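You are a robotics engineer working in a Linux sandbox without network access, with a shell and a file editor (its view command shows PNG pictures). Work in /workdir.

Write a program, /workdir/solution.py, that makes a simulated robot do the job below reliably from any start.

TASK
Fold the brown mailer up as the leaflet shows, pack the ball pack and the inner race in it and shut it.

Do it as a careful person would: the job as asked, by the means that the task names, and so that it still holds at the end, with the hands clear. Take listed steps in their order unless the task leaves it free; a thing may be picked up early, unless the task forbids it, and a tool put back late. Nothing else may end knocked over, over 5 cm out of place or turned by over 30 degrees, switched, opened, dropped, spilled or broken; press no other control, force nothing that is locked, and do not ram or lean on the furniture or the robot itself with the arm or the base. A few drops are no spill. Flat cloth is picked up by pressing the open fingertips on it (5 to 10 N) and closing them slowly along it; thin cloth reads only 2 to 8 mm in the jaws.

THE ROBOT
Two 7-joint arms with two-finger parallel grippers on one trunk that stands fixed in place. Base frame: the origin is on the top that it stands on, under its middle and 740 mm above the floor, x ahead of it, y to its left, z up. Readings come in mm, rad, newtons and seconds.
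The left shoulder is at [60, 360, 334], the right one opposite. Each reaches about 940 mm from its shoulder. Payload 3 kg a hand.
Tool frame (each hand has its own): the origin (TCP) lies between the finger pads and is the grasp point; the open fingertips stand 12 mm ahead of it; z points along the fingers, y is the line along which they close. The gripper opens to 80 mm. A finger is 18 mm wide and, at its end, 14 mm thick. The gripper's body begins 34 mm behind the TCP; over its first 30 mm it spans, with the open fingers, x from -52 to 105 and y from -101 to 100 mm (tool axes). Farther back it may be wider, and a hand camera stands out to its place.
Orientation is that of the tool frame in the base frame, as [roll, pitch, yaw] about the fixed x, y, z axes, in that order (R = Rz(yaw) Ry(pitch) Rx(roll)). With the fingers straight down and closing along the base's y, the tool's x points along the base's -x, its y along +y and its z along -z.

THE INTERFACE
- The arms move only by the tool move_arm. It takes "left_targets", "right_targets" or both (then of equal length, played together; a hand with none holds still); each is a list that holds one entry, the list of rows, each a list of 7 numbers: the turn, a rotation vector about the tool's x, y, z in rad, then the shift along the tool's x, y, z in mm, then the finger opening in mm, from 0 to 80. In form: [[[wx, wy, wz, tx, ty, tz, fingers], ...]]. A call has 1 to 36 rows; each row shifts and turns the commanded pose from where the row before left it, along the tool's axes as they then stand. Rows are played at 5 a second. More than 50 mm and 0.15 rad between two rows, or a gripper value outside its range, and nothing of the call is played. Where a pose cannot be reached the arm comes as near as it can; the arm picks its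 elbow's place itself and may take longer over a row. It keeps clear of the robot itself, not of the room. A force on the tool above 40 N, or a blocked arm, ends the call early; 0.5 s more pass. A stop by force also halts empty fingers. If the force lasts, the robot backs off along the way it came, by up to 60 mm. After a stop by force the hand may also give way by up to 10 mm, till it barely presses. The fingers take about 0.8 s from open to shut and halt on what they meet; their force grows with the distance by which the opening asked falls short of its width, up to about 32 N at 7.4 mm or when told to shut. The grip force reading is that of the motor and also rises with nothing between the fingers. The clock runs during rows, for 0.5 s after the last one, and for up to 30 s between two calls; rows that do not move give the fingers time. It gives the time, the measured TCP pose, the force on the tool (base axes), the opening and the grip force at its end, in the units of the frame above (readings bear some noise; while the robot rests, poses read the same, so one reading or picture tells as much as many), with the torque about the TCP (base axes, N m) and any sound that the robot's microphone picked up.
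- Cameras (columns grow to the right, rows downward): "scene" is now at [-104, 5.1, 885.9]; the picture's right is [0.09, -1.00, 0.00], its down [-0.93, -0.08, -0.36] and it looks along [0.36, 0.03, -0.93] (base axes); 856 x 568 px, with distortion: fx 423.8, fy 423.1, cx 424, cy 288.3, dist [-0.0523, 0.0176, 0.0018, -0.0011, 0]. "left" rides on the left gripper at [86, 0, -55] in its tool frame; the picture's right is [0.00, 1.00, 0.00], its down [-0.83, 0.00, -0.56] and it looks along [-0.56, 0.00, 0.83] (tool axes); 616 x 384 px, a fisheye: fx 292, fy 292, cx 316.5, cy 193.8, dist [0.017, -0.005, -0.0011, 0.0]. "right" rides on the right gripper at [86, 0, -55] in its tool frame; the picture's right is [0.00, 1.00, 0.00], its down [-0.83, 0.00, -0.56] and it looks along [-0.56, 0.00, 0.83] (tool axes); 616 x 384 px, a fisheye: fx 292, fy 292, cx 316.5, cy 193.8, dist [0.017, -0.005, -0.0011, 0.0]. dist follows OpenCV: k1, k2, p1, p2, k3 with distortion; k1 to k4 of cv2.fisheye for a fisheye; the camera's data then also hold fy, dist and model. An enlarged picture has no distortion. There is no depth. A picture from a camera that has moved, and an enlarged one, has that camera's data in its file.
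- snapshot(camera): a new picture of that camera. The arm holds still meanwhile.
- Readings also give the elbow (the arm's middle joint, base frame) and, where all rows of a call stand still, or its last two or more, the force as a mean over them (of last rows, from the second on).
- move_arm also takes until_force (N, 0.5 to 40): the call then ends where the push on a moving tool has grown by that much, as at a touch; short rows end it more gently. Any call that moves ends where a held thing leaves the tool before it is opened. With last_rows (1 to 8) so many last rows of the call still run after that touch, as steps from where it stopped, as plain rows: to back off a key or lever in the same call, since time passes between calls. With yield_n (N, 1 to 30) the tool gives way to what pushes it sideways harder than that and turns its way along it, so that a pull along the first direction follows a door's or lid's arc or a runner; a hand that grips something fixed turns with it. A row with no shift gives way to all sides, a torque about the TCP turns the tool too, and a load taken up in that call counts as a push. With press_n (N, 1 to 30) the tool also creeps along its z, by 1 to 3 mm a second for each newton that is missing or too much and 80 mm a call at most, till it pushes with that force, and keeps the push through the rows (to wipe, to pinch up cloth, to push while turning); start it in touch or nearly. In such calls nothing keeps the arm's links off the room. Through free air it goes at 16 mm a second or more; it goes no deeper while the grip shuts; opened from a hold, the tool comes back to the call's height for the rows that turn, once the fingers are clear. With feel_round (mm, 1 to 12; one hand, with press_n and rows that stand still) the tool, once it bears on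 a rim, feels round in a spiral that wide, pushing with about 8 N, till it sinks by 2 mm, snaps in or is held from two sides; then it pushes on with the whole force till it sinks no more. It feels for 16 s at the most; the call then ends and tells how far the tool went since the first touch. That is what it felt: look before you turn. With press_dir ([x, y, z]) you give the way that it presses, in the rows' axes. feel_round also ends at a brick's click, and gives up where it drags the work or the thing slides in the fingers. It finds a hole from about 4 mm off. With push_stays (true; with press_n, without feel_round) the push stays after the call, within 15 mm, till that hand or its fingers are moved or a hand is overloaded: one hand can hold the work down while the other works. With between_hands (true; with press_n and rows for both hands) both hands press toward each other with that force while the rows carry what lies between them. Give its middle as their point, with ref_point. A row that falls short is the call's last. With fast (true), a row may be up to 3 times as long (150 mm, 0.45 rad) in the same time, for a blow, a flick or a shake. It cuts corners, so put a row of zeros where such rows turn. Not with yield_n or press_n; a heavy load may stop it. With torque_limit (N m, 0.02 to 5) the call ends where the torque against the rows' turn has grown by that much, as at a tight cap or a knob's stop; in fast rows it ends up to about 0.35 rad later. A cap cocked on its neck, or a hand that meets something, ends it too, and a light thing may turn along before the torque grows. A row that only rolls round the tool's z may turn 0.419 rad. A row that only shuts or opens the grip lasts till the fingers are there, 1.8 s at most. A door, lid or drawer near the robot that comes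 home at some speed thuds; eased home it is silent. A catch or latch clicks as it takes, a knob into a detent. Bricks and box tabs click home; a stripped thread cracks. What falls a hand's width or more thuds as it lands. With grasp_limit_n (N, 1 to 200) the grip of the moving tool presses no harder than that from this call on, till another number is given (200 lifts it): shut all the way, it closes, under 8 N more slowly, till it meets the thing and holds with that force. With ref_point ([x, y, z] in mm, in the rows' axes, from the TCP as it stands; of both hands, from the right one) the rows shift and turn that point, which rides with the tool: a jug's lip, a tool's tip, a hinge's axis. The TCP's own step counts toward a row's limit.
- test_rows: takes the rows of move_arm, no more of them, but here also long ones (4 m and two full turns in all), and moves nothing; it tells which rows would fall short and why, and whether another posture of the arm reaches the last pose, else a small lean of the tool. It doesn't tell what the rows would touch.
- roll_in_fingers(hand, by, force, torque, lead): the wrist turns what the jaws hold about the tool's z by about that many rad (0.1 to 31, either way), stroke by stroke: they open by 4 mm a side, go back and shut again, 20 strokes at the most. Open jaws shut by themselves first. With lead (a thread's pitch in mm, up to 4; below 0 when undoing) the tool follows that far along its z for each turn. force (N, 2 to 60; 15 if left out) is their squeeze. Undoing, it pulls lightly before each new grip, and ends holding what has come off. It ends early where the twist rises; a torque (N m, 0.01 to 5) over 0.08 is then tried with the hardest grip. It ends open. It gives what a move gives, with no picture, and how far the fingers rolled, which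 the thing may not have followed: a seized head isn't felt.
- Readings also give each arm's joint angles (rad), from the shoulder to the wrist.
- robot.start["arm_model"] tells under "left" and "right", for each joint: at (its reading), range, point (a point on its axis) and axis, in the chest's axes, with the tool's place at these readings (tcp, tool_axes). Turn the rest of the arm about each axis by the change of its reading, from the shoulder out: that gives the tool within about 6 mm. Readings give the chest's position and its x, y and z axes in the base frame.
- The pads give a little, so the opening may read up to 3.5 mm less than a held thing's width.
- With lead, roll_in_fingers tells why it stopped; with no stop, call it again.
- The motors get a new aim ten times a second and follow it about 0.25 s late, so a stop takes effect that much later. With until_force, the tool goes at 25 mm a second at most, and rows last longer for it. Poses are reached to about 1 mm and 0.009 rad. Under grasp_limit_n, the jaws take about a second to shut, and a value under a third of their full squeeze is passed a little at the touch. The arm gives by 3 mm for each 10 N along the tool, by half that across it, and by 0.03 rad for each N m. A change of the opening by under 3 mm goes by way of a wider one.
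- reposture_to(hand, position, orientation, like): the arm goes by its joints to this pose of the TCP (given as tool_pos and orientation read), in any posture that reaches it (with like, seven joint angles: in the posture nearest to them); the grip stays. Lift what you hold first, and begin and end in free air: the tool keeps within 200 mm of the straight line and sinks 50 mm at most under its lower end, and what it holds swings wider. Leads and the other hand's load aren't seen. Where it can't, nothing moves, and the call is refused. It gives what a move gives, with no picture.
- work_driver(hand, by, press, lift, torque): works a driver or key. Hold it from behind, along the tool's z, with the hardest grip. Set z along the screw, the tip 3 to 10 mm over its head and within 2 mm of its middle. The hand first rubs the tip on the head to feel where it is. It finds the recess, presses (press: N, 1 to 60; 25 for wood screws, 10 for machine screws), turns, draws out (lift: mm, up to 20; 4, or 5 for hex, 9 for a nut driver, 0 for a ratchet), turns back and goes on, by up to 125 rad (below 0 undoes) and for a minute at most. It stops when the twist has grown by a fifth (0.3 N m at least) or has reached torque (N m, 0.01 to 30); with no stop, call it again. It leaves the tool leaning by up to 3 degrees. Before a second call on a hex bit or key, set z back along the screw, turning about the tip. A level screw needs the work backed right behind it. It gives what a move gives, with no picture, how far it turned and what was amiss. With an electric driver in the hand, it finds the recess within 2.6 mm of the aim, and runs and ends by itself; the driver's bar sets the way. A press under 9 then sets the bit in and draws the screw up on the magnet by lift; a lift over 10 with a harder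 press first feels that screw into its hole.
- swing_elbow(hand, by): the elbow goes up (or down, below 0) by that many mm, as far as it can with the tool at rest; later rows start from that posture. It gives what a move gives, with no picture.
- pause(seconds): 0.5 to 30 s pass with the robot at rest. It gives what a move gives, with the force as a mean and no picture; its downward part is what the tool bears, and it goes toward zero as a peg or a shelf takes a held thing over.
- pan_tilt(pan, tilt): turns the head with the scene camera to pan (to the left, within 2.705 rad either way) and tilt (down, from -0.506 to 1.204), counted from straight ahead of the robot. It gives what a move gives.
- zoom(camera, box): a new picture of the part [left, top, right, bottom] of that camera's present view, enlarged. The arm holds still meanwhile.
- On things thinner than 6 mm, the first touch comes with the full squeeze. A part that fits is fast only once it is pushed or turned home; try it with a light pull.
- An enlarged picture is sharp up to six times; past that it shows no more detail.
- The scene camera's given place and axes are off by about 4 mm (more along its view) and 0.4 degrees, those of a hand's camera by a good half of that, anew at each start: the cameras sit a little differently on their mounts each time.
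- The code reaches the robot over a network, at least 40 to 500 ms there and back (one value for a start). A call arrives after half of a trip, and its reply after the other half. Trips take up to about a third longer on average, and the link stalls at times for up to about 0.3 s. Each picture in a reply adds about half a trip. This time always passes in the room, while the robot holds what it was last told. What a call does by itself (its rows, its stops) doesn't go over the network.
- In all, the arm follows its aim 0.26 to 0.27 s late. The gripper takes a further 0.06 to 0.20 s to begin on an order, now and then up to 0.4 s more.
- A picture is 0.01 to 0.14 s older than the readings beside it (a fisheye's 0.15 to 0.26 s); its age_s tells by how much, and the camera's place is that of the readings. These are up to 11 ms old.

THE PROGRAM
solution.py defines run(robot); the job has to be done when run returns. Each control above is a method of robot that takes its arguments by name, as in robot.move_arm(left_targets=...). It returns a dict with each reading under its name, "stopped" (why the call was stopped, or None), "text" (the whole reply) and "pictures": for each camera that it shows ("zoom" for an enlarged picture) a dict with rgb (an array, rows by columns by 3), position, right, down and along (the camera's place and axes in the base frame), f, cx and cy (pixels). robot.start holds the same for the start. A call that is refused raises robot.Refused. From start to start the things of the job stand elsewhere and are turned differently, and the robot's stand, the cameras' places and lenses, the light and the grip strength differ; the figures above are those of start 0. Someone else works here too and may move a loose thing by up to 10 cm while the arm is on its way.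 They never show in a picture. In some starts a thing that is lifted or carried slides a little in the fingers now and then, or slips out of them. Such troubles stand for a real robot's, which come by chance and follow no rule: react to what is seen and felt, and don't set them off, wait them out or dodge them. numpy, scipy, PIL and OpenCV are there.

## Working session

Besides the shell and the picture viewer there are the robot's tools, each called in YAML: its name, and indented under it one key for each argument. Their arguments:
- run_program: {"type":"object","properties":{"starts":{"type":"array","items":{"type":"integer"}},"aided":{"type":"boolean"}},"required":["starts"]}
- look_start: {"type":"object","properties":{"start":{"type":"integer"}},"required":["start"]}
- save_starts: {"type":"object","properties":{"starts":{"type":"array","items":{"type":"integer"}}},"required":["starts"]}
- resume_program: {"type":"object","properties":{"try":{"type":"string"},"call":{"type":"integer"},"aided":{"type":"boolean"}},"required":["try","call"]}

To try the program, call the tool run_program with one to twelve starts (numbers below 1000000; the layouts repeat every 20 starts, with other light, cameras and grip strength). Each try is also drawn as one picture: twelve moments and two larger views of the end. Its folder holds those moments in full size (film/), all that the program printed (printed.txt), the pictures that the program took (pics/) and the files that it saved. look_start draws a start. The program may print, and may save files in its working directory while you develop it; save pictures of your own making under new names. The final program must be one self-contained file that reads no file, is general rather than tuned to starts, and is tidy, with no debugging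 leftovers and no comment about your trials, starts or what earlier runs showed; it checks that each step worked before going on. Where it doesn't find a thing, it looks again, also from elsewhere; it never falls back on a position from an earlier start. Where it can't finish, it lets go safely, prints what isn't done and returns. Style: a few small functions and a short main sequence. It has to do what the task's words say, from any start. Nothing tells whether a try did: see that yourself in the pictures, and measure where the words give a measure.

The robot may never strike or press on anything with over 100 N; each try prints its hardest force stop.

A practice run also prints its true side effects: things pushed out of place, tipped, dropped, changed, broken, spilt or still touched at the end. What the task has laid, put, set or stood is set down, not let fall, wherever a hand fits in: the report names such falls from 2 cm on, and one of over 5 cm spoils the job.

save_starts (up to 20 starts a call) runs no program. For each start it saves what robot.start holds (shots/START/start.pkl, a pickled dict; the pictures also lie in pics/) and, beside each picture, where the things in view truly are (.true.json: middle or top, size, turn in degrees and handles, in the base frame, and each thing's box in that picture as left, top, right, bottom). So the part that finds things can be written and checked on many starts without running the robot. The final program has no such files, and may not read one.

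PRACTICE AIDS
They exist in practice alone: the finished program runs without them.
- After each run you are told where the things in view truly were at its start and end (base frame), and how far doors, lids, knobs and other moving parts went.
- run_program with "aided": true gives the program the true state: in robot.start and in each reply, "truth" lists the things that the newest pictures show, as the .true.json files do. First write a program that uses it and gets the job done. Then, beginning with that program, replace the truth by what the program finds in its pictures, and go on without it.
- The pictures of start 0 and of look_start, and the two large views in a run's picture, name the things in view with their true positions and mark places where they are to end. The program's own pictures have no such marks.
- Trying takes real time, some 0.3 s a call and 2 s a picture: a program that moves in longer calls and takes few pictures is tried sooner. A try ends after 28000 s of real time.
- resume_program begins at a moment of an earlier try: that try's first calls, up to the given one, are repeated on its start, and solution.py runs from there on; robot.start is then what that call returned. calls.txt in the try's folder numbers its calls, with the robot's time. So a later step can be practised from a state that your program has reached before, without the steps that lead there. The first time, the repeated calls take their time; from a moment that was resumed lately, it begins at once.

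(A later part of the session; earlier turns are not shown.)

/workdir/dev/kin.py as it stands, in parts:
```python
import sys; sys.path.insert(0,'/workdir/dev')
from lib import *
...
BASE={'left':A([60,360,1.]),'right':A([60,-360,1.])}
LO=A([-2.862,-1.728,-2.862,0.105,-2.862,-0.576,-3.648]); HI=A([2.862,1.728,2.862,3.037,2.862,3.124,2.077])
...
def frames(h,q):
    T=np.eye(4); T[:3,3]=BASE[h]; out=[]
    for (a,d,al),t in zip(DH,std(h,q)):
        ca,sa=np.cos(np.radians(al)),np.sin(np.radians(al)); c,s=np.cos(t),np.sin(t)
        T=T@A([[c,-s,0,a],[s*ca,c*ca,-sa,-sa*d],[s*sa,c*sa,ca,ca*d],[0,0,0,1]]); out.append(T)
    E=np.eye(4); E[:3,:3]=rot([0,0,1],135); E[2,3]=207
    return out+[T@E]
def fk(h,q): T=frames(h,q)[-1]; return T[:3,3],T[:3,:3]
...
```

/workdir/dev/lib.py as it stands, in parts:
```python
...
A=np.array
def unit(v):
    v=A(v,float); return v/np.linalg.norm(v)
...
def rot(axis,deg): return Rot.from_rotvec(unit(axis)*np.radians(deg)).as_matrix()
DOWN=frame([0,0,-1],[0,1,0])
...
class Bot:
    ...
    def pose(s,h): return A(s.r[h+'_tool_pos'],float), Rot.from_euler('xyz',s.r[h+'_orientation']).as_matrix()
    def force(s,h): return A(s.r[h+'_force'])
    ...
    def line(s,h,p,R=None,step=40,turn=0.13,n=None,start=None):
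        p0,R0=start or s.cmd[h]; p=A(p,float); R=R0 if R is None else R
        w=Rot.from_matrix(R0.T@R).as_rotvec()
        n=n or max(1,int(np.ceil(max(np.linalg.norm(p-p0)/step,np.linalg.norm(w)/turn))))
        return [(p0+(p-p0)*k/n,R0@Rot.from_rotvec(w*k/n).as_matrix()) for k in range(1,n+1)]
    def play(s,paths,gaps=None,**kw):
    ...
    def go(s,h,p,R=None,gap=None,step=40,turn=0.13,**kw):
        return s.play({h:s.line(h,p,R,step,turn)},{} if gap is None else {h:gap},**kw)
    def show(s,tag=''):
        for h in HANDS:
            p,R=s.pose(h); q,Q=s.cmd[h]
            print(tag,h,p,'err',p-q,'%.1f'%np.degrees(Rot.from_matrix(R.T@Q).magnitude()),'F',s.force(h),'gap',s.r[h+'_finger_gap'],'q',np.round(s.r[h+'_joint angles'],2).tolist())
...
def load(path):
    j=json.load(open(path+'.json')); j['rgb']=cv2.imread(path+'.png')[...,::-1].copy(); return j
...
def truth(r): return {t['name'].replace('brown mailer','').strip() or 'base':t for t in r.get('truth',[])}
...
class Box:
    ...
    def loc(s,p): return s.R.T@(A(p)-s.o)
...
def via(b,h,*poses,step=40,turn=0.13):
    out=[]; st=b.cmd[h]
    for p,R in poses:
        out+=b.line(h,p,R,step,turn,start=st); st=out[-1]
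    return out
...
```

run_program:
  starts: [14,10]
  aided: true

```text
start 14: the program ran to its end; ended at 106 s after 35 calls; force stops 0; side effects: parcel is still touched; picture: runs/019_start14/film.png
truly, at the start (base frame, mm): brown mailer middle [283.0, 30.0, 2.0], turned 103.0 degrees; ball pack middle [303.0, 345.0, 10.0], turned -136.0 degrees; brown mailer inside top [279.0, 30.0, 3.0], turned 103.0 degrees; inner race middle [331.0, -247.0, 10.0], turned -95.0 degrees; brown mailer right front ear middle [342.0, 162.0, 2.0], turned to -0.0 degrees (shut 90.0, open 0.0); brown mailer left front ear middle [394.0, -61.0, 2.0], turned to -0.0 degrees (shut 90.0, open 0.0); brown mailer right inner wall middle [238.0, 222.0, 2.0], turned to 0.0 degrees (shut 90.0, open 0.0)
truly, at the end (base frame, mm): brown mailer middle [279.0, 28.0, 2.0], turned 101.0 degrees; ball pack middle [303.0, 345.0, 10.0], turned -136.0 degrees; inner race middle [331.0, -247.0, 10.0], turned -95.0 degrees; brown mailer left front ear middle [378.0, -71.0, 23.0], turned to -0.0 degrees (shut 90.0, open 0.0); brown mailer right outer wall middle [256.0, 151.0, 2.0], turned to 0.6 degrees (shut 90.0, open 0.0); brown mailer front wall middle [357.0, 42.0, 24.0], turned to 44.4 degrees (shut 90.0, open 0.0); brown mailer right front ear middle [335.0, 155.0, 23.0], turned to 0.0 degrees (shut 90.0, open 0.0); brown mailer left outer wall middle [302.0, -96.0, 2.0], turned to -0.0 degrees (shut 90.0, open 0.0); brown mailer right back ear middle [172.0, 124.0, 2.0], turned to 0.6 degrees (shut 90.0, open 0.0); brown mailer right wall top middle [249.0, 187.0, 2.0], turned to -0.0 degrees (shut 90.0, open 0.0); brown mailer back wall middle [191.0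, 11.0, 2.0], turned to 0.0 degrees (shut 90.0, open 0.0); brown mailer left wall top middle [309.0, -132.0, 2.0], turned to -0.0 degrees (shut 90.0, open 0.0); brown mailer right inner wall middle [243.0, 221.0, 2.0], turned to -0.0 degrees (shut 90.0, open 0.0); brown mailer left inner wall middle [315.0, -166.0, 2.0], turned to -0.0 degrees (shut 90.0, open 0.0); brown mailer left back ear middle [214.0, -102.0, 2.0], turned to 0.0 degrees (shut 90.0, open 0.0); brown mailer right lid wing middle [86.0, 99.0, 2.0], turned to 0.5 degrees (shut 90.0, open 0.0)
truly, parts that move: brown mailer right front ear turns from 90 (shut) to 0 (open) degrees: -0 at the start, -0 to -0 on the way, 0 at the end; brown mailer left front ear turns from 90 (shut) to 0 (open) degrees: -0 at the start, -0 to -0 on the way, -0 at the end; brown mailer right inner wall turns from 90 (shut) to 0 (open) degrees: 0 at the start, 0 to 0 on the way, -0 at the end; brown mailer right outer wall turns from 90 (shut) to 0 (open) degrees: -0 at the start, -0 to 0.8 on the way, 0.6 at the end; brown mailer right back ear turns from 90 (shut) to 0 (open) degrees: 0 at the start, 0 to 0.7 on the way, 0.6 at the end; brown mailer back wall turns from 90 (shut) to 0 (open) degrees: -0 at the start, -0 to -0 on the way, 0 at the end; brown mailer right wall top turns from 90 (shut) to 0 (open) degrees: 0 at the start, 0 to 0 on the way, -0 at the end; brown mailer front wall turns from 90 (shut) to 0 (open) degrees: 0 at the start, 0 to 116.3 on the way, 44.4 at the end
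60 [ 1.5 -3.  -4.1] fw 59.0 ear -0.0 [282.0, 30.0, 2.0] 103.0
120 [ 3.2 -1.1 -1. ] fw 116.3 ear -0.0 [280.0, 29.0, 2.0] 102.0
55 [-0.6  0.2 -0.3] fw 61.7 ear -0.0 [280.0, 28.0, 2.0] 102.0
120 [ 2.9  0.8 -0.5] fw 114.8 ear -0.0 [279.0, 28.0, 2.0] 101.0
55 [0.2 0.7 0.4] fw 64.4 ear -0.0 [279.0, 28.0, 2.0] 101.0
120 [ 2.4 -1.6 -0.2] fw 113.7 ear -0.0 [279.0, 28.0, 2.0] 101.0
55 [-0.3  0.3 -0.3] fw 65.0 ear -0.0 [279.0, 28.0, 2.0] 101.0
120 [ 1.3 -0.2  0. ] fw 114.8 ear -0.0 [279.0, 28.0, 2.0] 101.0
h [ 2.8 -1.5  0. ] fw 114.7 ear -0.0 [279.0, 28.0, 2.0] 101.0
h [ 1.4 -0.7  0.6] fw 114.5 ear 0.0 [279.0, 28.0, 2.0] 101.0
55 [ 0.3 -0.5  0.2] fw 66.8 ear 0.0 [279.0, 28.0, 2.0] 101.0
w [-0.6 -0.2 -0.4] fw 66.8 ear -0.0 [279.0, 28.0, 2.0] 101.0
rev [ 0.7 -0.6  0.7] fw 39.5 ear -0.0 [279.0, 28.0, 2.0] 101.0
back [-0.1  0.6 -1.2] fw 53.0 ear -0.0 [279.0, 28.0, 2.0] 101.0
rev [ 0.2 -0.6  1.2] fw 24.8 ear -0.0 [279.0, 28.0, 2.0] 101.0
back [ 0.2 -1.1 -0.1] fw 44.4 ear -0.0 [279.0, 28.0, 2.0] 101.0

start 10: the program ran to its end; ended at 23 s after 13 calls; force stops 0; side effects: parcel is still touched; parcel left side is still touched; picture: runs/019_start10/film.png
truly, at the start (base frame, mm): brown mailer middle [232.0, 9.0, 2.0], turned 88.0 degrees; ball pack middle [139.0, 246.0, 10.0], turned -54.0 degrees; brown mailer inside top [228.0, 9.0, 3.0], turned 88.0 degrees; inner race middle [69.0, -221.0, 10.0], turned -97.0 degrees; brown mailer right front ear middle [323.0, 121.0, 2.0], turned to -0.0 degrees (shut 90.0, open 0.0); brown mailer left front ear middle [316.0, -108.0, 2.0], turned to -0.0 degrees (shut 90.0, open 0.0); brown mailer right inner wall middle [237.0, 206.0, 2.0], turned to 0.0 degrees (shut 90.0, open 0.0); brown mailer right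 wall top middle [236.0, 171.0, 2.0], turned to 0.0 degrees (shut 90.0, open 0.0); brown mailer right outer wall middle [235.0, 135.0, 2.0], turned to -0.0 degrees (shut 90.0, open 0.0); brown mailer front wall middle [320.0, 6.0, 2.0], turned to 0.0 degrees (shut 90.0, open 0.0)
truly, at the end (base frame, mm): brown mailer middle [284.0, -26.0, 2.0], turned 90.0 degrees; ball pack middle [139.0, 246.0, 10.0], turned -54.0 degrees; inner race middle [69.0, -221.0, 10.0], turned -97.0 degrees; brown mailer left outer wall middle [284.0, -152.0, 2.0], turned to 0.0 degrees (shut 90.0, open 0.0); brown mailer left wall top middle [285.0, -188.0, 2.0], turned to 0.0 degrees (shut 90.0, open 0.0); brown mailer left front ear middle [372.0, -140.0, 2.0], turned to 0.1 degrees (shut 90.0, open 0.0); brown mailer left back ear middle [197.0, -141.0, 2.0], turned to 0.1 degrees (shut 90.0, open 0.0); brown mailer left inner wall middle [285.0, -223.0, 2.0], turned to 0.0 degrees (shut 90.0, open 0.0); brown mailer front wall middle [372.0, -25.0, 2.0], turned to 0.1 degrees (shut 90.0, open 0.0); brown mailer back wall middle [195.0, -26.0, 2.0], turned to -0.0 degrees (shut 90.0, open 0.0); brown mailer left lid wing middle [108.0, -133.0, 2.0], turned to 0.1 degrees (shut 90.0, open 0.0); brown mailer lid middle [107.0, -27.0, 2.0], turned to 0.0 degrees (shut 90.0, open 0.0); brown mailer right outer wall middle [283.0, 100.0, 2.0], turned to -0.0 degrees (shut 90.0, open 0.0); brown mailer right front ear middle [371.0, 90.0, 2.0], turned to 0.0 degrees (shut 90.0, open 0.0); brown mailer right back ear middle [195.0, 89.0, 2.0], turned to 0.0 degrees (shut 90.0, open 0.0); brown mailer right wall top middle [283.0, 136.0, 2.0], turned to 0.0 degrees (shut 90.0, open 0.0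)
truly, parts that move: brown mailer right front ear turns from 90 (shut) to 0 (open) degrees: -0 at the start, -0 to -0 on the way, 0 at the end; brown mailer left front ear turns from 90 (shut) to 0 (open) degrees: -0 at the start, -0 to 0.1 on the way, 0.1 at the end; brown mailer right inner wall turns from 90 (shut) to 0 (open) degrees: 0 at the start, 0 to 0 on the way, 0 at the end; brown mailer right wall top turns from 90 (shut) to 0 (open) degrees: 0 at the start, 0 to 0 on the way, 0 at the end; brown mailer right outer wall turns from 90 (shut) to 0 (open) degrees: -0 at the start, -0 to -0 on the way, -0 at the end; brown mailer front wall turns from 90 (shut) to 0 (open) degrees: 0 at the start, 0 to 0.1 on the way, 0.1 at the end; brown mailer left outer wall turns from 90 (shut) to 0 (open) degrees: -0 at the start, -0 to -0 on the way, 0 at the end; brown mailer left wall top turns from 90 (shut) to 0 (open) degrees: 0 at the start, 0 to 0 on the way, 0 at the end
[-0.  -0.8  0.6] [-0.  -0.6 -0.8]
 left [229.8 -69.3  27.7] err [ 0.5 -1.2  0.7] 0.1 F [-0.4  0.1  0.3] gap 46.0 q [0.79, 0.46, 0.34, 2.41, 2.57, 0.37, 0.04]
 right [ 586.7 -177.6  273. ] err [0.  0.1 0. ] 0.0 F [-0.5 -0.5 -0.6] gap 79.8 q [0.25, 0.09, 0.08, 2.11, -0.01, 0.94, 0.34]
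touch [ -0.4 -77.6   3.2] [-0.2  0.3  3.3] [231.7   8.9] 88.0
0 [ -0.6 -79.7   2.9] [1.2 1.7 4.1] [231.7   6.3] 88.0
1 [ -0.8 -82.4   2.8] [-0.2  0.4  3.6] [232.    4.1] 88.0
2 [ -0.7 -87.5   1.9] [-0.3  1.2  2.7] [232.1   4. ] 88.0
3 [ -0.7 -88.7   2.7] [-0.8  0.9  3.2] [232.6  -0.3] 87.0
x [  4.6 -86.4   1.9] [-1.2  0.3  3.9] [282.7  -1.8] 90.0
y [  4.3 -93.8   2.8] [-0.8  1.5  3.1] [288.1 -24.2] 88.0
rot [  4.1 -92.9   3.1] [-0.1  0.2  1.3] [283.5 -25.6] 90.0
```

```bash
cd /workdir
cat > solution.py <<'E'
import sys,os; sys.path.insert(0,'/workdir/dev')
from lib import *
Z=[0,0,1]; Y=[0,1,0]; X=[1,0,0]
def hold(b,h,f):
    b.go(h,b.cmd[h][0]-A([0,0,14]),step=0.7,until_force=3)
    b.play({h:[b.cmd[h]]*6},press_n=f,push_stays=True,press_dir=(b.cmd[h][1].T@A([0,0,-1.])).tolist())
def lift(robot,pad):
    b=Bot(robot); B=Box(231.6,9,88.3)
    def rep(tag):
        T=truth(b.r); print(tag,B.loc(b.pose('right')[0]),B.R.T@b.force('right'),b.force('left'),'fw',T['front wall']['now'],T['base']['centre'],T['base']['yaw'])
    if pad: RL=B.R@rot(Y,-33)@DOWN; hx=-40; R=B.R@rot(Y,3)@rot(Z,90)@DOWN; x0=82.5; y=-25; g=80; z=14.8
    else: RL=B.R@rot(Y,-10)@DOWN; hx=0; R=B.R@rot(Z,180)@DOWN; x0=131.5; y=0; g=50; z=12.3
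    b.play({'left':via(b,'left',(B.P(hx-8*pad,y,100),RL),(B.P(hx+7*pad,y,24),RL))},{'left':60}); b.show()
    hold(b,'left',25)
    b.play({'right':via(b,'right',([480,-150,200],rot(Z,90)@DOWN),(B.P(x0+40,y,80),R),(B.P(x0+7,y,z+7),R))},{'right':g})
    b.go('right',B.P(x0+7,y,z-4),step=0.6,until_force=2); rep('table')
    z0=b.pose('right')[0][2]+0.3
    b.go('right',B.P(x0+7,y,z0)); b.go('right',B.P(x0-4,y,z0),step=0.7,until_force=3); rep('edge')
    x1=B.loc(b.pose('right')[0])[0]
    P=[(B.P(x1-1.6,y,z0),R)]*2
    for a in (2,5,8,12,16,20,25,30):
        t=np.radians(a); P.append((B.P(x1-1.6-a/20-66*(1-np.cos(t)),y,z0+66*np.sin(t)),R))
    b.play({'right':P}); rep('up')
    robot.snapshot(camera='right')
def carry(robot):
    b=Bot(robot); B=Box(231.6,9,88.3); S={'left':1,'right':-1}
    R={h:rot(Z,90*s)@DOWN for h,s in S.items()}
    def rep(tag):
        T=truth(b.r); print(tag,*[(b.pose(h)[0],b.force(h)) for h in S],T['base']['centre'],T['base']['yaw'])
    b.play({h:via(b,h,(B.P(82,s*158,80),B.R@R[h]),(B.P(82,s*158,18),B.R@R[h])) for h,s in S.items()},{h:6 for h in S}); b.show()
    z={}
    for h,s in S.items():
        b.go(h,B.P(82,s*158,8),step=0.6,until_force=2); z[h]=b.pose(h)[0][2]+0.6; b.go(h,B.P(82,s*158,z[h]))
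    b.play({h:b.line(h,B.P(82,s*151,z[h]),step=2) for h,s in S.items()}); rep('squeeze')
    for k in range(1,5):
        C=Box(231.6+35*k,9-5*k,88.3+4*k)
        b.play({h:b.line(h,C.P(82,s*151,z[h]),C.R@R[h],step=8) for h,s in S.items()}); rep(k)
    b.show()
def run(robot):
    s=int(os.getcwd().split('start')[-1])
    if s==50: carry(robot)
    else: lift(robot,s==30)
E
```

```text
(no output)
```

run_program:
  starts: [10,30,50]
  aided: true

```text
start 10: the program ran to its end; ended at 27 s after 9 calls; force stops 0; side effects: parcel is still touched; picture: runs/020_start10/film.png
truly, at the start (base frame, mm): brown mailer middle [232.0, 9.0, 2.0], turned 88.0 degrees; ball pack middle [139.0, 246.0, 10.0], turned -54.0 degrees; brown mailer inside top [228.0, 9.0, 3.0], turned 88.0 degrees; inner race middle [69.0, -221.0, 10.0], turned -97.0 degrees; brown mailer right front ear middle [323.0, 121.0, 2.0], turned to -0.0 degrees (shut 90.0, open 0.0); brown mailer left front ear middle [316.0, -108.0, 2.0], turned to -0.0 degrees (shut 90.0, open 0.0); brown mailer right inner wall middle [237.0, 206.0, 2.0], turned to 0.0 degrees (shut 90.0, open 0.0); brown mailer right wall top middle [236.0, 171.0, 2.0], turned to 0.0 degrees (shut 90.0, open 0.0); brown mailer right outer wall middle [235.0, 135.0, 2.0], turned to -0.0 degrees (shut 90.0, open 0.0); brown mailer front wall middle [320.0, 6.0, 2.0], turned to 0.0 degrees (shut 90.0, open 0.0)
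truly, at the end (base frame, mm): brown mailer middle [232.0, 9.0, 2.0], turned 88.0 degrees; ball pack middle [139.0, 246.0, 10.0], turned -54.0 degrees; brown mailer inside top [228.0, 9.0, 3.0], turned 88.0 degrees; inner race middle [69.0, -221.0, 10.0], turned -97.0 degrees; brown mailer front wall middle [320.0, 6.0, 2.0], turned to 0.8 degrees (shut 90.0, open 0.0); brown mailer back wall middle [143.0, 11.0, 2.0], turned to 0.0 degrees (shut 90.0, open 0.0); brown mailer left front ear middle [316.0, -109.0, 2.0], turned to 0.0 degrees (shut 90.0, open 0.0); brown mailer right outer wall middle [235.0, 134.0, 2.0], turned to 0.0 degrees (shut 90.0, open 0.0); brown mailer left outer wall middle [228.0, -117.0, 2.0], turned to 0.0 degrees (shut 90.0, open 0.0); brown mailer right front ear middle [323.0, 121.0, 2.0], turned to 0.0 degrees (shut 90.0, open 0.0); brown mailer right back ear middle [147.0, 126.0, 2.0], turned to 0.0 degrees (shut 90.0, open 0.0); brown mailer left back ear middle [141.0, -104.0, 2.0], turned to 0.0 degrees (shut 90.0, open 0.0); brown mailer right wall top middle [236.0, 170.0, 2.0], turned to -0.0 degrees (shut 90.0, open 0.0); brown mailer left wall top middle [227.0, -153.0, 2.0], turned to -0.0 degrees (shut 90.0, open 0.0); brown mailer lid middle [55.0, 14.0, 2.0], turned to -0.0 degrees (shut 90.0, open 0.0); brown mailer right inner wall middle [237.0, 206.0, 2.0], turned to -0.0 degrees (shut 90.0, open 0.0)
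truly, parts that move: brown mailer right front ear turns from 90 (shut) to 0 (open) degrees: -0 at the start, -0 to -0 on the way, 0 at the end; brown mailer left front ear turns from 90 (shut) to 0 (open) degrees: -0 at the start, -0 to -0 on the way, 0 at the end; brown mailer right inner wall turns from 90 (shut) to 0 (open) degrees: 0 at the start, 0 to 0 on the way, -0 at the end; brown mailer right wall top turns from 90 (shut) to 0 (open) degrees: 0 at the start, 0 to 0 on the way, -0 at the end; brown mailer right outer wall turns from 90 (shut) to 0 (open) degrees: -0 at the start, -0 to -0 on the way, 0 at the end; brown mailer front wall turns from 90 (shut) to 0 (open) degrees: 0 at the start, 0 to 0.8 on the way, 0.8 at the end; brown mailer back wall turns from 90 (shut) to 0 (open) degrees: -0 at the start, -0 to -0 on the way, 0 at the end; brown mailer left outer wall turns from 90 (shut) to 0 (open) degrees: -0 at the start, -0 to -0 on the way, 0 at the end
 left [231.7   7.8  23. ] err [ 0.1 -1.2 -1. ] 0.1 F [-0.5  0.   0.2] gap 60.0 q [1.09, 0.36, -0.09, 2.63, -1.1, 0.12, 2.07]
 right [ 586.6 -177.6  272.8] err [-0.1  0.1 -0.2] 0.0 F [-0.5 -0.5 -0.7] gap 79.8 q [0.25, 0.09, 0.08, 2.11, -0.01, 0.94, 0.34]
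table [138.2  -0.1  12.5] [-0.5 -0.   0.8] [ 0.6  4.9 24.3] fw 0.0 [232.0, 9.0, 2.0] 88.0
edge [130.7  -0.1  13.5] [-0.2  0.2  0.8] [-0.6  5.3 25.5] fw 0.1 [232.0, 9.0, 2.0] 88.0
up [119.6  -0.8  44.6] [ 0.2 -0.6  0. ] [ 0.6  4.5 24.2] fw 0.8 [232.0, 9.0, 2.0] 88.0

start 30: the program crashed; ended at 13 s after 8 calls; force stops 0; side effects: parcel is still touched; picture: runs/020_start30/film.png
truly, at the start (base frame, mm): brown mailer middle [232.0, 9.0, 2.0], turned 88.0 degrees; ball pack middle [139.0, 246.0, 10.0], turned -54.0 degrees; brown mailer inside top [228.0, 9.0, 3.0], turned 88.0 degrees; inner race middle [69.0, -221.0, 10.0], turned -97.0 degrees; brown mailer left front ear middle [316.0, -108.0, 2.0], turned to -0.0 degrees (shut 90.0, open 0.0); brown mailer front wall middle [320.0, 7.0, 2.0], turned to 0.0 degrees (shut 90.0, open 0.0); brown mailer left inner wall middle [226.0, -188.0, 2.0], turned to 0.0 degrees (shut 90.0, open 0.0); brown mailer left wall top middle [227.0, -153.0, 2.0], turned to 0.0 degrees (shut 90.0, open 0.0); brown mailer right front ear middle [323.0, 122.0, 2.0], turned to -0.0 degrees (shut 90.0, open 0.0); brown mailer left outer wall middle [228.0, -117.0, 2.0], turned to -0.0 degrees (shut 90.0, open 0.0)
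truly, at the end (base frame, mm): brown mailer middle [232.0, 9.0, 2.0], turned 88.0 degrees; ball pack middle [139.0, 246.0, 10.0], turned -54.0 degrees; inner race middle [69.0, -221.0, 10.0], turned -97.0 degrees; brown mailer back wall middle [143.0, 11.0, 2.0], turned to 0.0 degrees (shut 90.0, open 0.0); brown mailer left back ear middle [141.0, -104.0, 2.0], turned to 0.0 degrees (shut 90.0, open 0.0); brown mailer left outer wall middle [228.0, -117.0, 2.0], turned to 0.0 degrees (shut 90.0, open 0.0); brown mailer front wall middle [320.0, 7.0, 2.0], turned to -0.0 degrees (shut 90.0, open 0.0); brown mailer left wall top middle [227.0, -153.0, 2.0], turned to -0.0 degrees (shut 90.0, open 0.0); brown mailer lid middle [55.0, 14.0, 2.0], turned to -0.0 degrees (shut 90.0, open 0.0); brown mailer left front ear middle [316.0, -108.0, 2.0], turned to 0.0 degrees (shut 90.0, open 0.0); brown mailer right outer wall middle [235.0, 135.0, 2.0], turned to 0.0 degrees (shut 90.0, open 0.0); brown mailer left lid wing middle [52.0, -92.0, 2.0], turned to 0.0 degrees (shut 90.0, open 0.0); brown mailer left inner wall middle [226.0, -188.0, 2.0], turned to -0.0 degrees (shut 90.0, open 0.0); brown mailer right front ear middle [322.0, 122.0, 2.0], turned to -0.0 degrees (shut 90.0, open 0.0); brown mailer right wall top middle [236.0, 171.0, 2.0], turned to -0.0 degrees (shut 90.0, open 0.0); brown mailer right inner wall middle [237.0, 206.0, 2.0], turned to -0.0 degrees (shut 90.0, open 0.0)
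truly, parts that move: brown mailer left front ear turns from 90 (shut) to 0 (open) degrees: -0 at the start, -0 to -0 on the way, 0 at the end; brown mailer front wall turns from 90 (shut) to 0 (open) degrees: 0 at the start, 0 to 0 on the way, -0 at the end; brown mailer left inner wall turns from 90 (shut) to 0 (open) degrees: 0 at the start, 0 to 0 on the way, -0 at the end; brown mailer left wall top turns from 90 (shut) to 0 (open) degrees: 0 at the start, 0 to 0 on the way, -0 at the end; brown mailer right front ear turns from 90 (shut) to 0 (open) degrees: -0 at the start, -0 to -0 on the way, -0 at the end; brown mailer left outer wall turns from 90 (shut) to 0 (open) degrees: -0 at the start, -0 to -0 on the way, 0 at the end; brown mailer back wall turns from 90 (shut) to 0 (open) degrees: -0 at the start, -0 to -0 on the way, 0 at the end; brown mailer left back ear turns from 90 (shut) to 0 (open) degrees: 0 at the start, 0 to 0 on the way, 0 at the end
 left [197.  -15.9  22.5] err [-0.9 -0.9 -1.5] 0.2 F [-0.6 -0.3  0.4] gap 59.6 q [-0.64, -0.75, 2.22, 2.71, -0.06, -0.01, 1.74]
 right [ 529.5 -181.3  268.5] err [ 0.1 -0.1  0. ] 0.1 F [0.3 0.1 0.8] gap 80.0 q [0.28, -0.06, 0.08, 2.31, 0.0, 0.89, 0.36]
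STOPPED stopped in row 1 (left hand): the arm was blocked (hand on something outside); the command
STOPPED stopped in row 9 (left hand): the arm was blocked (hand on something outside); the command
table [ 301.7 -179.2  265.7] [ 0.8  0.6 -0.4] [ 1.8  3.2 25.9] fw -0.0 [232.0, 9.0, 2.0] 88.0
STOPPED stopped in row 1 (left hand): the arm was blocked (hand on something outside); the command
STOPPED stopped in row 2 (left hand): the arm was blocked (hand on something outside); the command
edge [ 301.8 -179.3  265.7] [-0.4  0.7 -0.6] [ 1.9  3.3 26.2] fw -0.0 [232.0, 9.0, 2.0] 88.0
Traceback (most recent call last):
  File "solution.py", line 42, in run
    else: lift(robot,s==30)
          ~~~~^^^^^^^^^^^^^
  File "solution.py", line 23, in lift
    b.play({'right':P}); rep('up')
    ~~~~~~^^^^^^^^^^^^^
  File "/workdir/dev/lib.py", line 46, in play
    s.r=s.robot.move_arm(**args,**kw)
        ~~~~~~~~~~~~~~~~^^^^^^^^^^^^^
Refused: row 1 steps farther than a row can; nothing moved

start 50: the program ran to its end; ended at 24 s after 10 calls; force stops 0; side effects: none; picture: runs/020_start50/film.png
truly, at the start (base frame, mm): brown mailer middle [232.0, 9.0, 2.0], turned 88.0 degrees; ball pack middle [139.0, 246.0, 10.0], turned -54.0 degrees; brown mailer inside top [228.0, 9.0, 3.0], turned 88.0 degrees; inner race middle [69.0, -221.0, 10.0], turned -97.0 degrees; brown mailer right front ear middle [323.0, 122.0, 2.0], turned to -0.0 degrees (shut 90.0, open 0.0); brown mailer right inner wall middle [237.0, 206.0, 2.0], turned to 0.0 degrees (shut 90.0, open 0.0)
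truly, at the end (base frame, mm): brown mailer middle [232.0, 9.0, 2.0], turned 88.0 degrees; ball pack middle [139.0, 246.0, 10.0], turned -54.0 degrees; brown mailer inside top [228.0, 9.0, 3.0], turned 88.0 degrees; inner race middle [69.0, -221.0, 10.0], turned -97.0 degrees; brown mailer right front ear middle [323.0, 121.0, 2.0], turned to -0.0 degrees (shut 90.0, open 0.0); brown mailer left front ear middle [316.0, -109.0, 2.0], turned to 0.0 degrees (shut 90.0, open 0.0); brown mailer front wall middle [321.0, 6.0, 2.0], turned to -0.0 degrees (shut 90.0, open 0.0); brown mailer right wall top middle [237.0, 170.0, 2.0], turned to -0.0 degrees (shut 90.0, open 0.0); brown mailer right outer wall middle [236.0, 135.0, 2.0], turned to 0.0 degrees (shut 90.0, open 0.0); brown mailer right inner wall middle [238.0, 206.0, 2.0], turned to -0.0 degrees (shut 90.0, open 0.0); brown mailer left outer wall middle [228.0, -117.0, 2.0], turned to 0.0 degrees (shut 90.0, open 0.0); brown mailer left wall top middle [227.0, -153.0, 2.0], turned to -0.0 degrees (shut 90.0, open 0.0); brown mailer left inner wall middle [226.0, -188.0, 2.0], turned to -0.0 degrees (shut 90.0, open 0.0); brown mailer right back ear middle [148.0, 126.0, 2.0], turned to 0.0 degrees (shut 90.0, open 0.0); brown mailer back wall middle [143.0, 11.0, 2.0], turned to 0.0 degrees (shut 90.0, open 0.0); brown mailer left back ear middle [141.0, -104.0, 2.0], turned to 0.0 degrees (shut 90.0, open 0.0)
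truly, parts that move: brown mailer right front ear turns from 90 (shut) to 0 (open) degrees: -0 at the start, -0 to -0 on the way, -0 at the end; brown mailer right inner wall turns from 90 (shut) to 0 (open) degrees: 0 at the start, 0 to 0 on the way, -0 at the end; brown mailer left front ear turns from 90 (shut) to 0 (open) degrees: -0 at the start, -0 to -0 on the way, 0 at the end; brown mailer left wall top turns from 90 (shut) to 0 (open) degrees: 0 at the start, 0 to 0 on the way, -0 at the end; brown mailer right wall top turns from 90 (shut) to 0 (open) degrees: 0 at the start, 0 to 0 on the way, -0 at the end; brown mailer left outer wall turns from 90 (shut) to 0 (open) degrees: -0 at the start, -0 to -0 on the way, 0 at the end; brown mailer right outer wall turns from 90 (shut) to 0 (open) degrees: -0 at the start, -0 to -0 on the way, 0 at the end; brown mailer left inner wall turns from 90 (shut) to 0 (open) degrees: 0 at the start, 0 to 0 on the way, -0 at the end
 left [318.6 163.8  19.1] err [ 0.3 -0.7  1.1] 0.3 F [-0.5  0.  -0.8] gap 6.2 q [-1.15, -0.64, 2.17, 2.73, 1.55, 0.52, 1.12]
 right [ 308.2 -152.1   16.9] err [-0.7 -0.7 -1.1] 0.4 F [-0.7  0.7 -0.5] gap 7.2 q [-1.76, -0.38, 2.75, 2.75, 1.32, 0.14, 1.3]
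STOPPED stopped in row 2 (left hand): the arm was blocked (arm near the other arm); the commanded 
squeeze (array([317.5, 164.4,  12.5]), array([-0.5, -0.4, -0.2])) (array([ 308.6, -151.3,   12.8]), array([-0.9,  0. ,  1.2])) [232.0, 9.0, 2.0] 88.0
1 (array([341.4, 158.7,  12.9]), array([ 0.2,  0.3, -0.6])) (array([ 354.1, -144.3,   13.5]), array([-0.4, -0.1,  1. ])) [232.0, 9.0, 2.0] 88.0
2 (array([365.8, 158.5,  13.5]), array([-1.1,  1.1,  0. ])) (array([ 398.9, -142. ,   13.5]), array([ 0.3,  0.5, -0.5])) [232.0, 9.0, 2.0] 88.0
3 (array([390.1, 157.3,  13.5]), array([-0.4, -0.1, -0.8])) (array([ 444.6, -140.6,   13.2]), array([ 0.9, -0.5,  0.6])) [232.0, 9.0, 2.0] 88.0
4 (array([414.2, 155.9,  13.4]), array([ 0.8, -1. , -0.7])) (array([ 488.4, -137. ,   13. ]), array([ 1.6,  0.1, -0.6])) [232.0, 9.0, 2.0] 88.0
 left [414.2 155.9  13.4] err [0.4 0.3 0.5] 0.3 F [ 0.8 -1.  -0.7] gap 6.2 q [-1.82, -0.53, 2.55, 2.54, 1.09, 0.32, 1.54]
 right [ 488.4 -137.    13. ] err [ 0.   0.1 -0.1] 0.3 F [ 1.6  0.1 -0.6] gap 7.2 q [-1.85, -0.67, 2.47, 2.32, 1.0, 0.48, 1.1]
```

```bash
cd /workdir; python3 - <<'E'
import sys; sys.path.insert(0,'dev')
from kin import *
for h,q in (('left',[-1.15, -0.64, 2.17, 2.73, 1.55, 0.52, 1.12]),('right',[-1.76, -0.38, 2.75, 2.75, 1.32, 0.14, 1.3]),('left',[1.09, 0.36, -0.09, 2.63, -1.1, 0.12, 2.07]),('left',[-0.64, -0.75, 2.22, 2.71, -0.06, -0.01, 1.74]),('left',[0.96, 0.35, 0.06, 2.75, -0.56, 0.04, 1.55]),('right',[0.54, 0.46, 0.19, 2.5, -0.44, 0.2, -1.97])):
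    F=frames(h,q); print(h,'elbow',F[3][:3,3],'wrist',F[4][:3,3],'j7',F[6][:3,3],'tcp',F[7][:3,3])
E
ls runs/020_start50/film
```

```text
left elbow [ 29.9 125.9 559.7] wrist [238.1 127.7 226.7] j7 [318.4 163.6 226.3] tcp [317.8 162.9  19.3]
right elbow [ 126.3 -181.3  599.2] wrist [ 223.2 -127.2  222.4] j7 [ 307.2 -153.4  223. ] tcp [ 308.7 -153.6   16. ]
left elbow [153.6 196.6 600.8] wrist [238.4  84.5 234. ] j7 [194.6   8.5 227.2] tcp [229.6   6.7  23.2]
left elbow [-102.8  156.9  531.2] wrist [ 97.5  72.1 204.2] j7 [ 82.2 -14.2 196.1] tcp [195.1 -17.9  22.6]
left elbow [162.5 205.  602.6] wrist [207.7 117.1 222.5] j7 [207.3  29.1 223.1] tcp [208.3  27.7  16.1]
right elbow [ 234.6 -237.2  581.2] wrist [ 330.8 -114.3  220.8] j7 [367.4 -34.3 221.3] tcp [368.7 -33.4  14.3]
00_0s.png
01_0s.png
02_7s.png
03_7s.png
04_7s.png
05_14s.png
06_14s.png
07_20s.png
08_20s.png
09_20s.png
10_24s.png
11_24s.png
```

View /workdir/runs/020_start50/film.png

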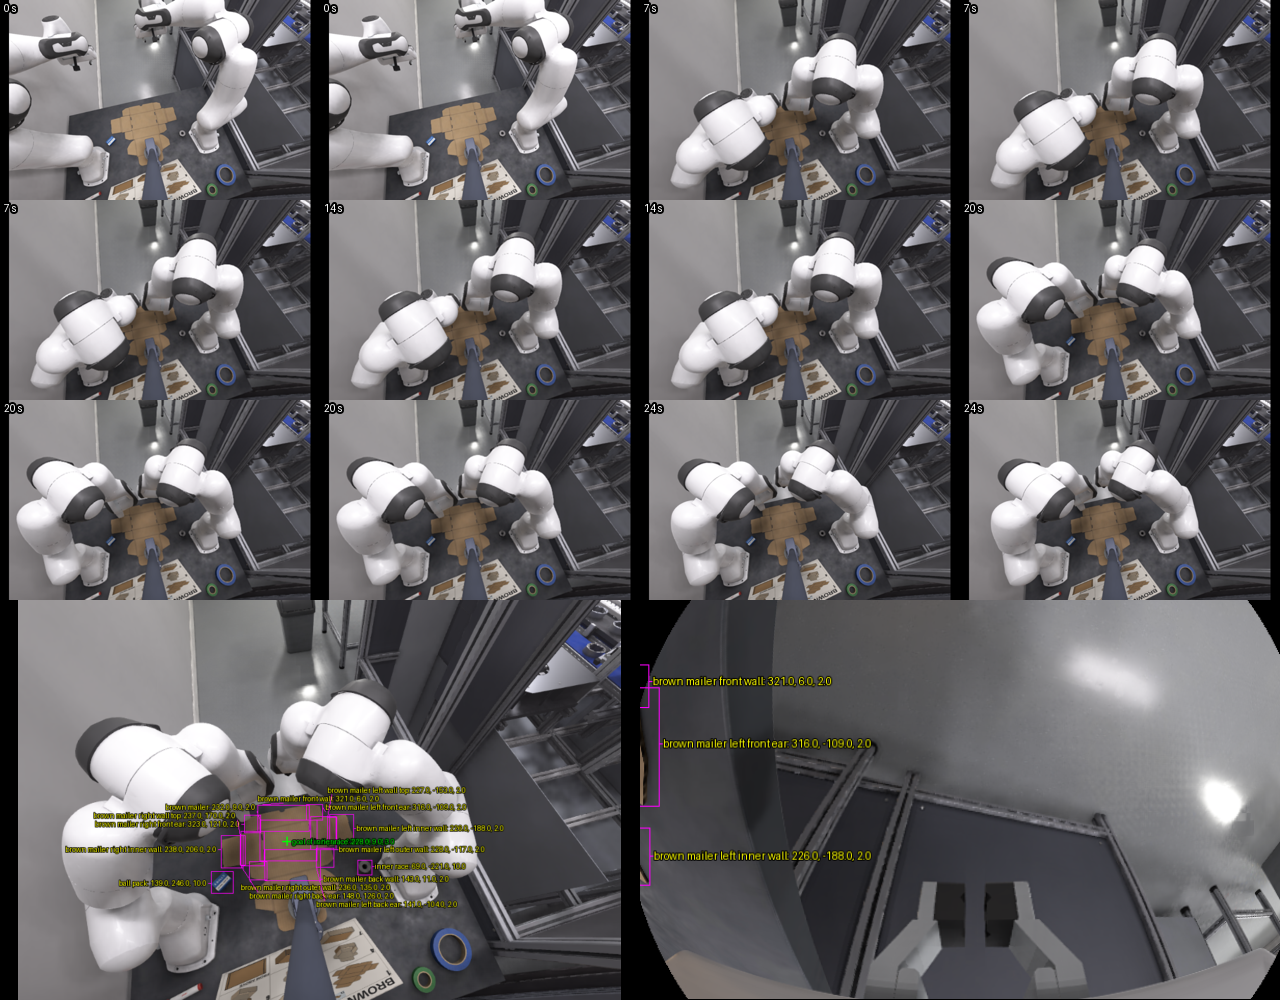

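```bash
cd /workdir
cat > dev/post.py <<'E'
from kin import *
def family(h,p,R,n=72):
    """all postures for a pose (analytic, free parameter joint 7)"""
    out=[]; s=-1 if h=='left' else 1
    E=np.eye(4); E[:3,:3]=rot([0,0,1],135); E[2,3]=207
    T=np.eye(4); T[:3,:3]=R; T[:3,3]=p-BASE[h]; T7=T@np.linalg.inv(E)
    a=82.5; L24=np.hypot(316,a); L46=np.hypot(384,a)
    for u7 in np.linspace(LO[6],HI[6],n):
        t7=s*u7+np.pi/4
        x6=T7[:3,:3]@A([np.cos(t7),-np.sin(t7),0]); z7=T7[:3,2]; p6=T7[:3,3]-88*x6
        y6=-z7; z6=np.cross(x6,y6); R6=np.column_stack([x6,y6,z6])
        v=p6-A([0,0,333]); L=np.linalg.norm(v)
        c=(L24**2+L46**2-L*L)/(2*L24*L46)
        if abs(c)>1: continue
        t4=np.arctan2(316,a)+np.arctan2(384,a)+np.arccos(c)-2*np.pi
        th462=np.arccos((L*L+L46**2-L24**2)/(2*L*L46)); thH=np.arctan2(a,384)+th462
        D=-L*np.cos(thH); w=R6.T@(-v)
        ph=np.arctan2(w[1],w[0]); sn=D/np.hypot(w[0],w[1])
        if abs(sn)>1: continue
        for t6 in (np.pi-np.arcsin(sn)-ph,np.arcsin(sn)-ph):
            t6=t6%(2*np.pi)
            th342=np.arctan2(316,a); thP26=1.5*np.pi-th462-np.arccos(c)-th342; thP=np.pi-thP26-thH
            LP6=L*np.sin(thP26)/np.sin(thP); z5=R6@A([np.sin(t6),np.cos(t6),0]); V=v-LP6*z5
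            for sg in (1,-1):
                t1=np.arctan2(sg*V[1],sg*V[0]); t2=sg*np.arccos(np.clip(V[2]/np.linalg.norm(V),-1,1))
                z3=unit(V); y3=unit(-np.cross(v,V)); x3=np.cross(y3,z3)
                R2=rot([0,0,1],np.degrees(t1))@A([[np.cos(t2),-np.sin(t2),0],[0,0,1],[-np.sin(t2),-np.cos(t2),0]])
                k=R2.T@x3; t3=np.arctan2(k[2],k[0])
                VH=A([0,0,333])+316*z3+a*x3-p6+384*z5
                R5=R6@A([[np.cos(t6),-np.sin(t6),0],[0,0,-1],[np.sin(t6),np.cos(t6),0]]).T; k=R5.T@VH; t5=-np.arctan2(k[1],k[0])
                q=A([s*t1,t2,s*t3,-t4,s*t5,np.pi-t6,u7])
                if (q>LO).all() and (q<HI).all():
                    P,Q=fk(h,q)
                    if np.linalg.norm(P-p)<1 and np.abs(Q-R).max()<0.01: out.append(q)
    return out
def listing(h,p,R,n=36):
    print(h,p,R[:,2].round(2).tolist())
    for q in family(h,A(p,float),R,n):
        F=frames(h,q); print('  ',q.round(2).tolist(),'m %.2f'%np.minimum(q-LO,HI-q).min(),'elb',F[3][:3,3].round(),'wr',F[4][:3,3].round())
if __name__=='__main__':
    listing('left',A([318,163,19]),rot([0,0,1],90)@DOWN,24)
    listing('left',A([130,160,20]),rot([0,1,0],40)@DOWN,24)
E
cd dev; python3 post.py
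```

```text
left [318 163  19] [0.0, 0.0, -1.0]
   [0.41, 0.31, 0.03, 2.82, -0.87, 0.01, -3.4] m 0.21 elb [220. 287. 609.] wr [296. 248. 226.]
   [-1.23, 1.62, 1.2, 2.77, -1.94, 1.49, -3.15] m 0.10 elb [237. 631. 287.] wr [317. 251. 226.]
   [1.91, -1.62, -1.94, 2.77, -1.94, 1.49, -3.15] m 0.10 elb [237. 631. 287.] wr [317. 251. 226.]
   [0.06, 0.35, 0.31, 2.77, -1.2, 0.11, -3.15] m 0.27 elb [240. 323. 604.] wr [317. 251. 226.]
   [1.18, 0.58, -0.73, 2.51, -1.99, -0.41, -2.15] m 0.16 elb [196. 173. 565.] wr [391. 211. 226.]
   [-1.96, -0.58, 2.41, 2.51, -1.99, -0.41, -2.15] m 0.16 elb [196. 173. 565.] wr [391. 211. 226.]
   [1.02, 0.53, -0.54, 2.46, -2.24, -0.34, -1.91] m 0.23 elb [213. 195. 571.] wr [401. 192. 226.]
   [-2.13, -0.53, 2.6, 2.46, -2.24, -0.34, -1.91] m 0.23 elb [213. 195. 571.] wr [401. 192. 226.]
   [0.9, 0.51, -0.39, 2.41, -2.48, -0.31, -1.66] m 0.26 elb [223. 206. 572.] wr [406. 171. 226.]
   [-2.24, -0.51, 2.75, 2.41, -2.48, -0.31, -1.66] m 0.11 elb [223. 206. 572.] wr [406. 171. 226.]
   [0.81, 0.51, -0.26, 2.38, -2.7, -0.3, -1.41] m 0.16 elb [229. 213. 571.] wr [405. 149. 226.]
   [0.49, 0.51, 0.27, 2.38, 2.69, -0.3, -0.41] m 0.17 elb [247. 236. 571.] wr [353.  82. 226.]
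   [0.4, 0.52, 0.4, 2.42, 2.46, -0.31, -0.16] m 0.26 elb [252. 245. 572.] wr [332.  76. 226.]
   [-2.75, -0.52, -2.74, 2.42, 2.46, -0.31, -0.16] m 0.12 elb [252. 245. 572.] wr [332.  76. 226.]
   [0.28, 0.53, 0.55, 2.46, 2.23, -0.34, 0.09] m 0.23 elb [260. 257. 570.] wr [310.  75. 226.]
   [-2.86, -0.53, -2.59, 2.46, 2.23, -0.34, 0.09] m 0.00 elb [260. 257. 570.] wr [310.  75. 226.]
   [0.11, 0.59, 0.75, 2.52, 1.97, -0.42, 0.33] m 0.16 elb [278. 280. 564.] wr [289.  80. 226.]
   [2.56, 1.68, -1.19, 2.77, 1.96, 1.54, 1.33] m 0.05 elb [-157.  125.  270.] wr [233. 142. 226.]
   [-0.58, -1.68, 1.95, 2.77, 1.96, 1.54, 1.33] m 0.05 elb [-157.  125.  270.] wr [233. 142. 226.]
   [1.2, 0.34, -0.28, 2.77, 1.18, 0.1, 1.33] m 0.26 elb [147. 199. 605.] wr [233. 142. 226.]
   [0.88, 0.31, -0.02, 2.83, 0.85, 0.01, 1.58] m 0.21 elb [173. 226. 610.] wr [230. 164. 226.]
   [0.74, 0.3, 0.04, 2.87, 0.53, -0.03, 1.83] m 0.17 elb [184. 241. 612.] wr [233. 185. 226.]
left [130 160  20] [-0.64, 0.0, -0.77]
   [0.01, 0.94, 0.75, 2.41, 2.85, -0.57, -2.15] m 0.01 elb [350. 302. 472.] wr [300.  87. 147.]
   [1.96, 0.44, -0.87, 2.85, 1.25, 1.0, -0.16] m 0.19 elb [ 50. 168. 598.] wr [197. 146. 234.]
   [-1.18, -0.44, 2.27, 2.85, 1.25, 1.0, -0.16] m 0.19 elb [ 50. 168. 598.] wr [197. 146. 234.]
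   [0.54, 0.27, 0.38, 2.9, 0.85, 0.61, 0.09] m 0.13 elb [179. 252. 618.] wr [196. 168. 235.]
   [-2.6, -0.27, -2.76, 2.9, 0.85, 0.61, 0.09] m 0.10 elb [179. 252. 618.] wr [196. 168. 235.]
   [-0.03, 0.38, 0.82, 2.94, 0.48, 0.48, 0.33] m 0.09 elb [232. 304. 606.] wr [199. 189. 232.]
   [-0.26, 0.49, 0.91, 2.96, 0.12, 0.43, 0.58] m 0.08 elb [263. 346. 589.] wr [207. 208. 226.]
   [-0.41, 0.59, 0.92, 2.96, -0.25, 0.44, 0.83] m 0.08 elb [286. 386. 568.] wr [218. 225. 217.]
   [2.73, -0.59, -2.22, 2.96, -0.25, 0.44, 0.83] m 0.08 elb [286. 386. 568.] wr [218. 225. 217.]
   [-0.55, 0.72, 0.92, 2.93, -0.61, 0.51, 1.08] m 0.11 elb [304. 433. 538.] wr [231. 238. 205.]
   [2.59, -0.72, -2.22, 2.93, -0.61, 0.51, 1.08] m 0.11 elb [304. 433. 538.] wr [231. 238. 205.]
   [-0.75, 0.95, 0.95, 2.89, -0.98, 0.7, 1.33] m 0.15 elb [314. 504. 480.] wr [247. 245. 192.]
   [2.39, -0.95, -2.19, 2.89, -0.98, 0.7, 1.33] m 0.15 elb [314. 504. 480.] wr [247. 245. 192.]
   [-1.26, 1.69, 0.96, 2.83, -1.49, 1.49, 1.58] m 0.03 elb [219. 632. 248.] wr [264. 248. 178.]
   [1.88, -1.69, -2.18, 2.83, -1.49, 1.49, 1.58] m 0.03 elb [219. 632. 248.] wr [264. 248. 178.]
```

```bash
cd /workdir/dev; cat > t1.py <<'E'
from post import *
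Z=[0,0,1];Y=[0,1,0]
S=[(230,-18,71),(220,-15,74),(206,7,107),(198,-24,118),(190,-7,113),(188,30,62),(232,9,88),(220,6,57),(219,48,101),(217,11,114),(180,50,90),(180,-50,125),(180,50,125)]
for x,y,yaw in S:
    B=Box(x,y,yaw); o=[]
    for h,s in (('left',1),('right',-1)):
        for lean,fr in ((40,0),(40,1)):
            R=rot(Z,fr*(yaw-90))@rot(Y,lean)@DOWN
            p=B.P(-62,s*159,0.7)-R@A([-9,0,12])
            f=[q for q in family(h,p,R,60) if q[1]>0 and q[1]<1 and abs(q[4])<2]
            if not f: o.append('none'); continue
            q=max(f,key=lambda q:np.minimum(q-LO,HI-q).min()); F=frames(h,q)
            o.append('%.2f e%d w%d'%(np.minimum(q-LO,HI-q).min(),F[3][1,3],F[4][1,3]))
    print(x,y,yaw,o)
E
python3 t1.py
```

```text
230 -18 71 ['0.41 e110 w130', '0.47 e85 w92', '0.20 e-160 w-134', '0.12 e-127 w-165']
220 -15 74 ['0.36 e114 w133', '0.43 e83 w98', '0.19 e-163 w-137', '0.12 e-220 w-164']
206 7 107 ['0.20 e152 w127', '0.12 e148 w155', '0.32 e-124 w-141', '0.39 e-92 w-105']
198 -24 118 ['0.26 e181 w90', '0.31 e302 w82', '0.33 e-106 w-163', '0.38 e-98 w-117']
190 -7 113 ['0.21 e172 w110', '0.19 e287 w217', '0.32 e-91 w-147', '0.38 e-88 w-105']
188 30 62 ['0.30 e114 w169', '0.35 e103 w123', '0.27 e-177 w-84', '0.32 e-282 w-76']
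232 9 88 ['0.27 e132 w148', '0.30 e92 w137', '0.30 e-109 w-125', '0.30 e-102 w-128']
220 6 57 ['0.46 e83 w143', '0.52 e72 w85', '0.26 e-186 w-97', '0.29 e-309 w-96']
219 48 101 ['0.13 e162 w170', '0.11 e113 w183', '0.39 e-125 w-106', '0.43 e-110 w-85']
217 11 114 ['0.19 e186 w125', '0.12 e201 w153', '0.42 e-73 w-129', '0.46 e-97 w-95']
180 50 90 ['0.10 e128 w178', '0.10 e128 w178', '0.28 e-163 w-103', '0.28 e-163 w-103']
180 -50 125 ['0.35 e174 w56', '0.10 e225 w202', '0.32 e-83 w-177', '0.36 e-504 w-218']
180 50 125 ['0.11 e206 w139', 'none', '0.48 e-76 w-93', '0.56 e-95 w-42']
```

```bash
cd /workdir; python3 -c "
import pickle; d=pickle.load(open('dev/hand.pkl','rb')); print(type(d), d.keys() if isinstance(d,dict) else len(d))"; ls pics; ls runs/019_start10/pics runs/020_start50/film | head -20
```

```text
<class 'list'> 3
leaflet.png
m.png
mont0.png
mont10.png
o.png
runs/019_start10/pics:
000_left.json
000_left.png
000_right.json
000_right.png
000_scene.json
000_scene.png
002_left.json
002_left.png
011_left.json
011_left.png
016_left.json
016_left.png

runs/020_start50/film:
00_0s.png
01_0s.png
02_7s.png
03_7s.png
04_7s.png
```

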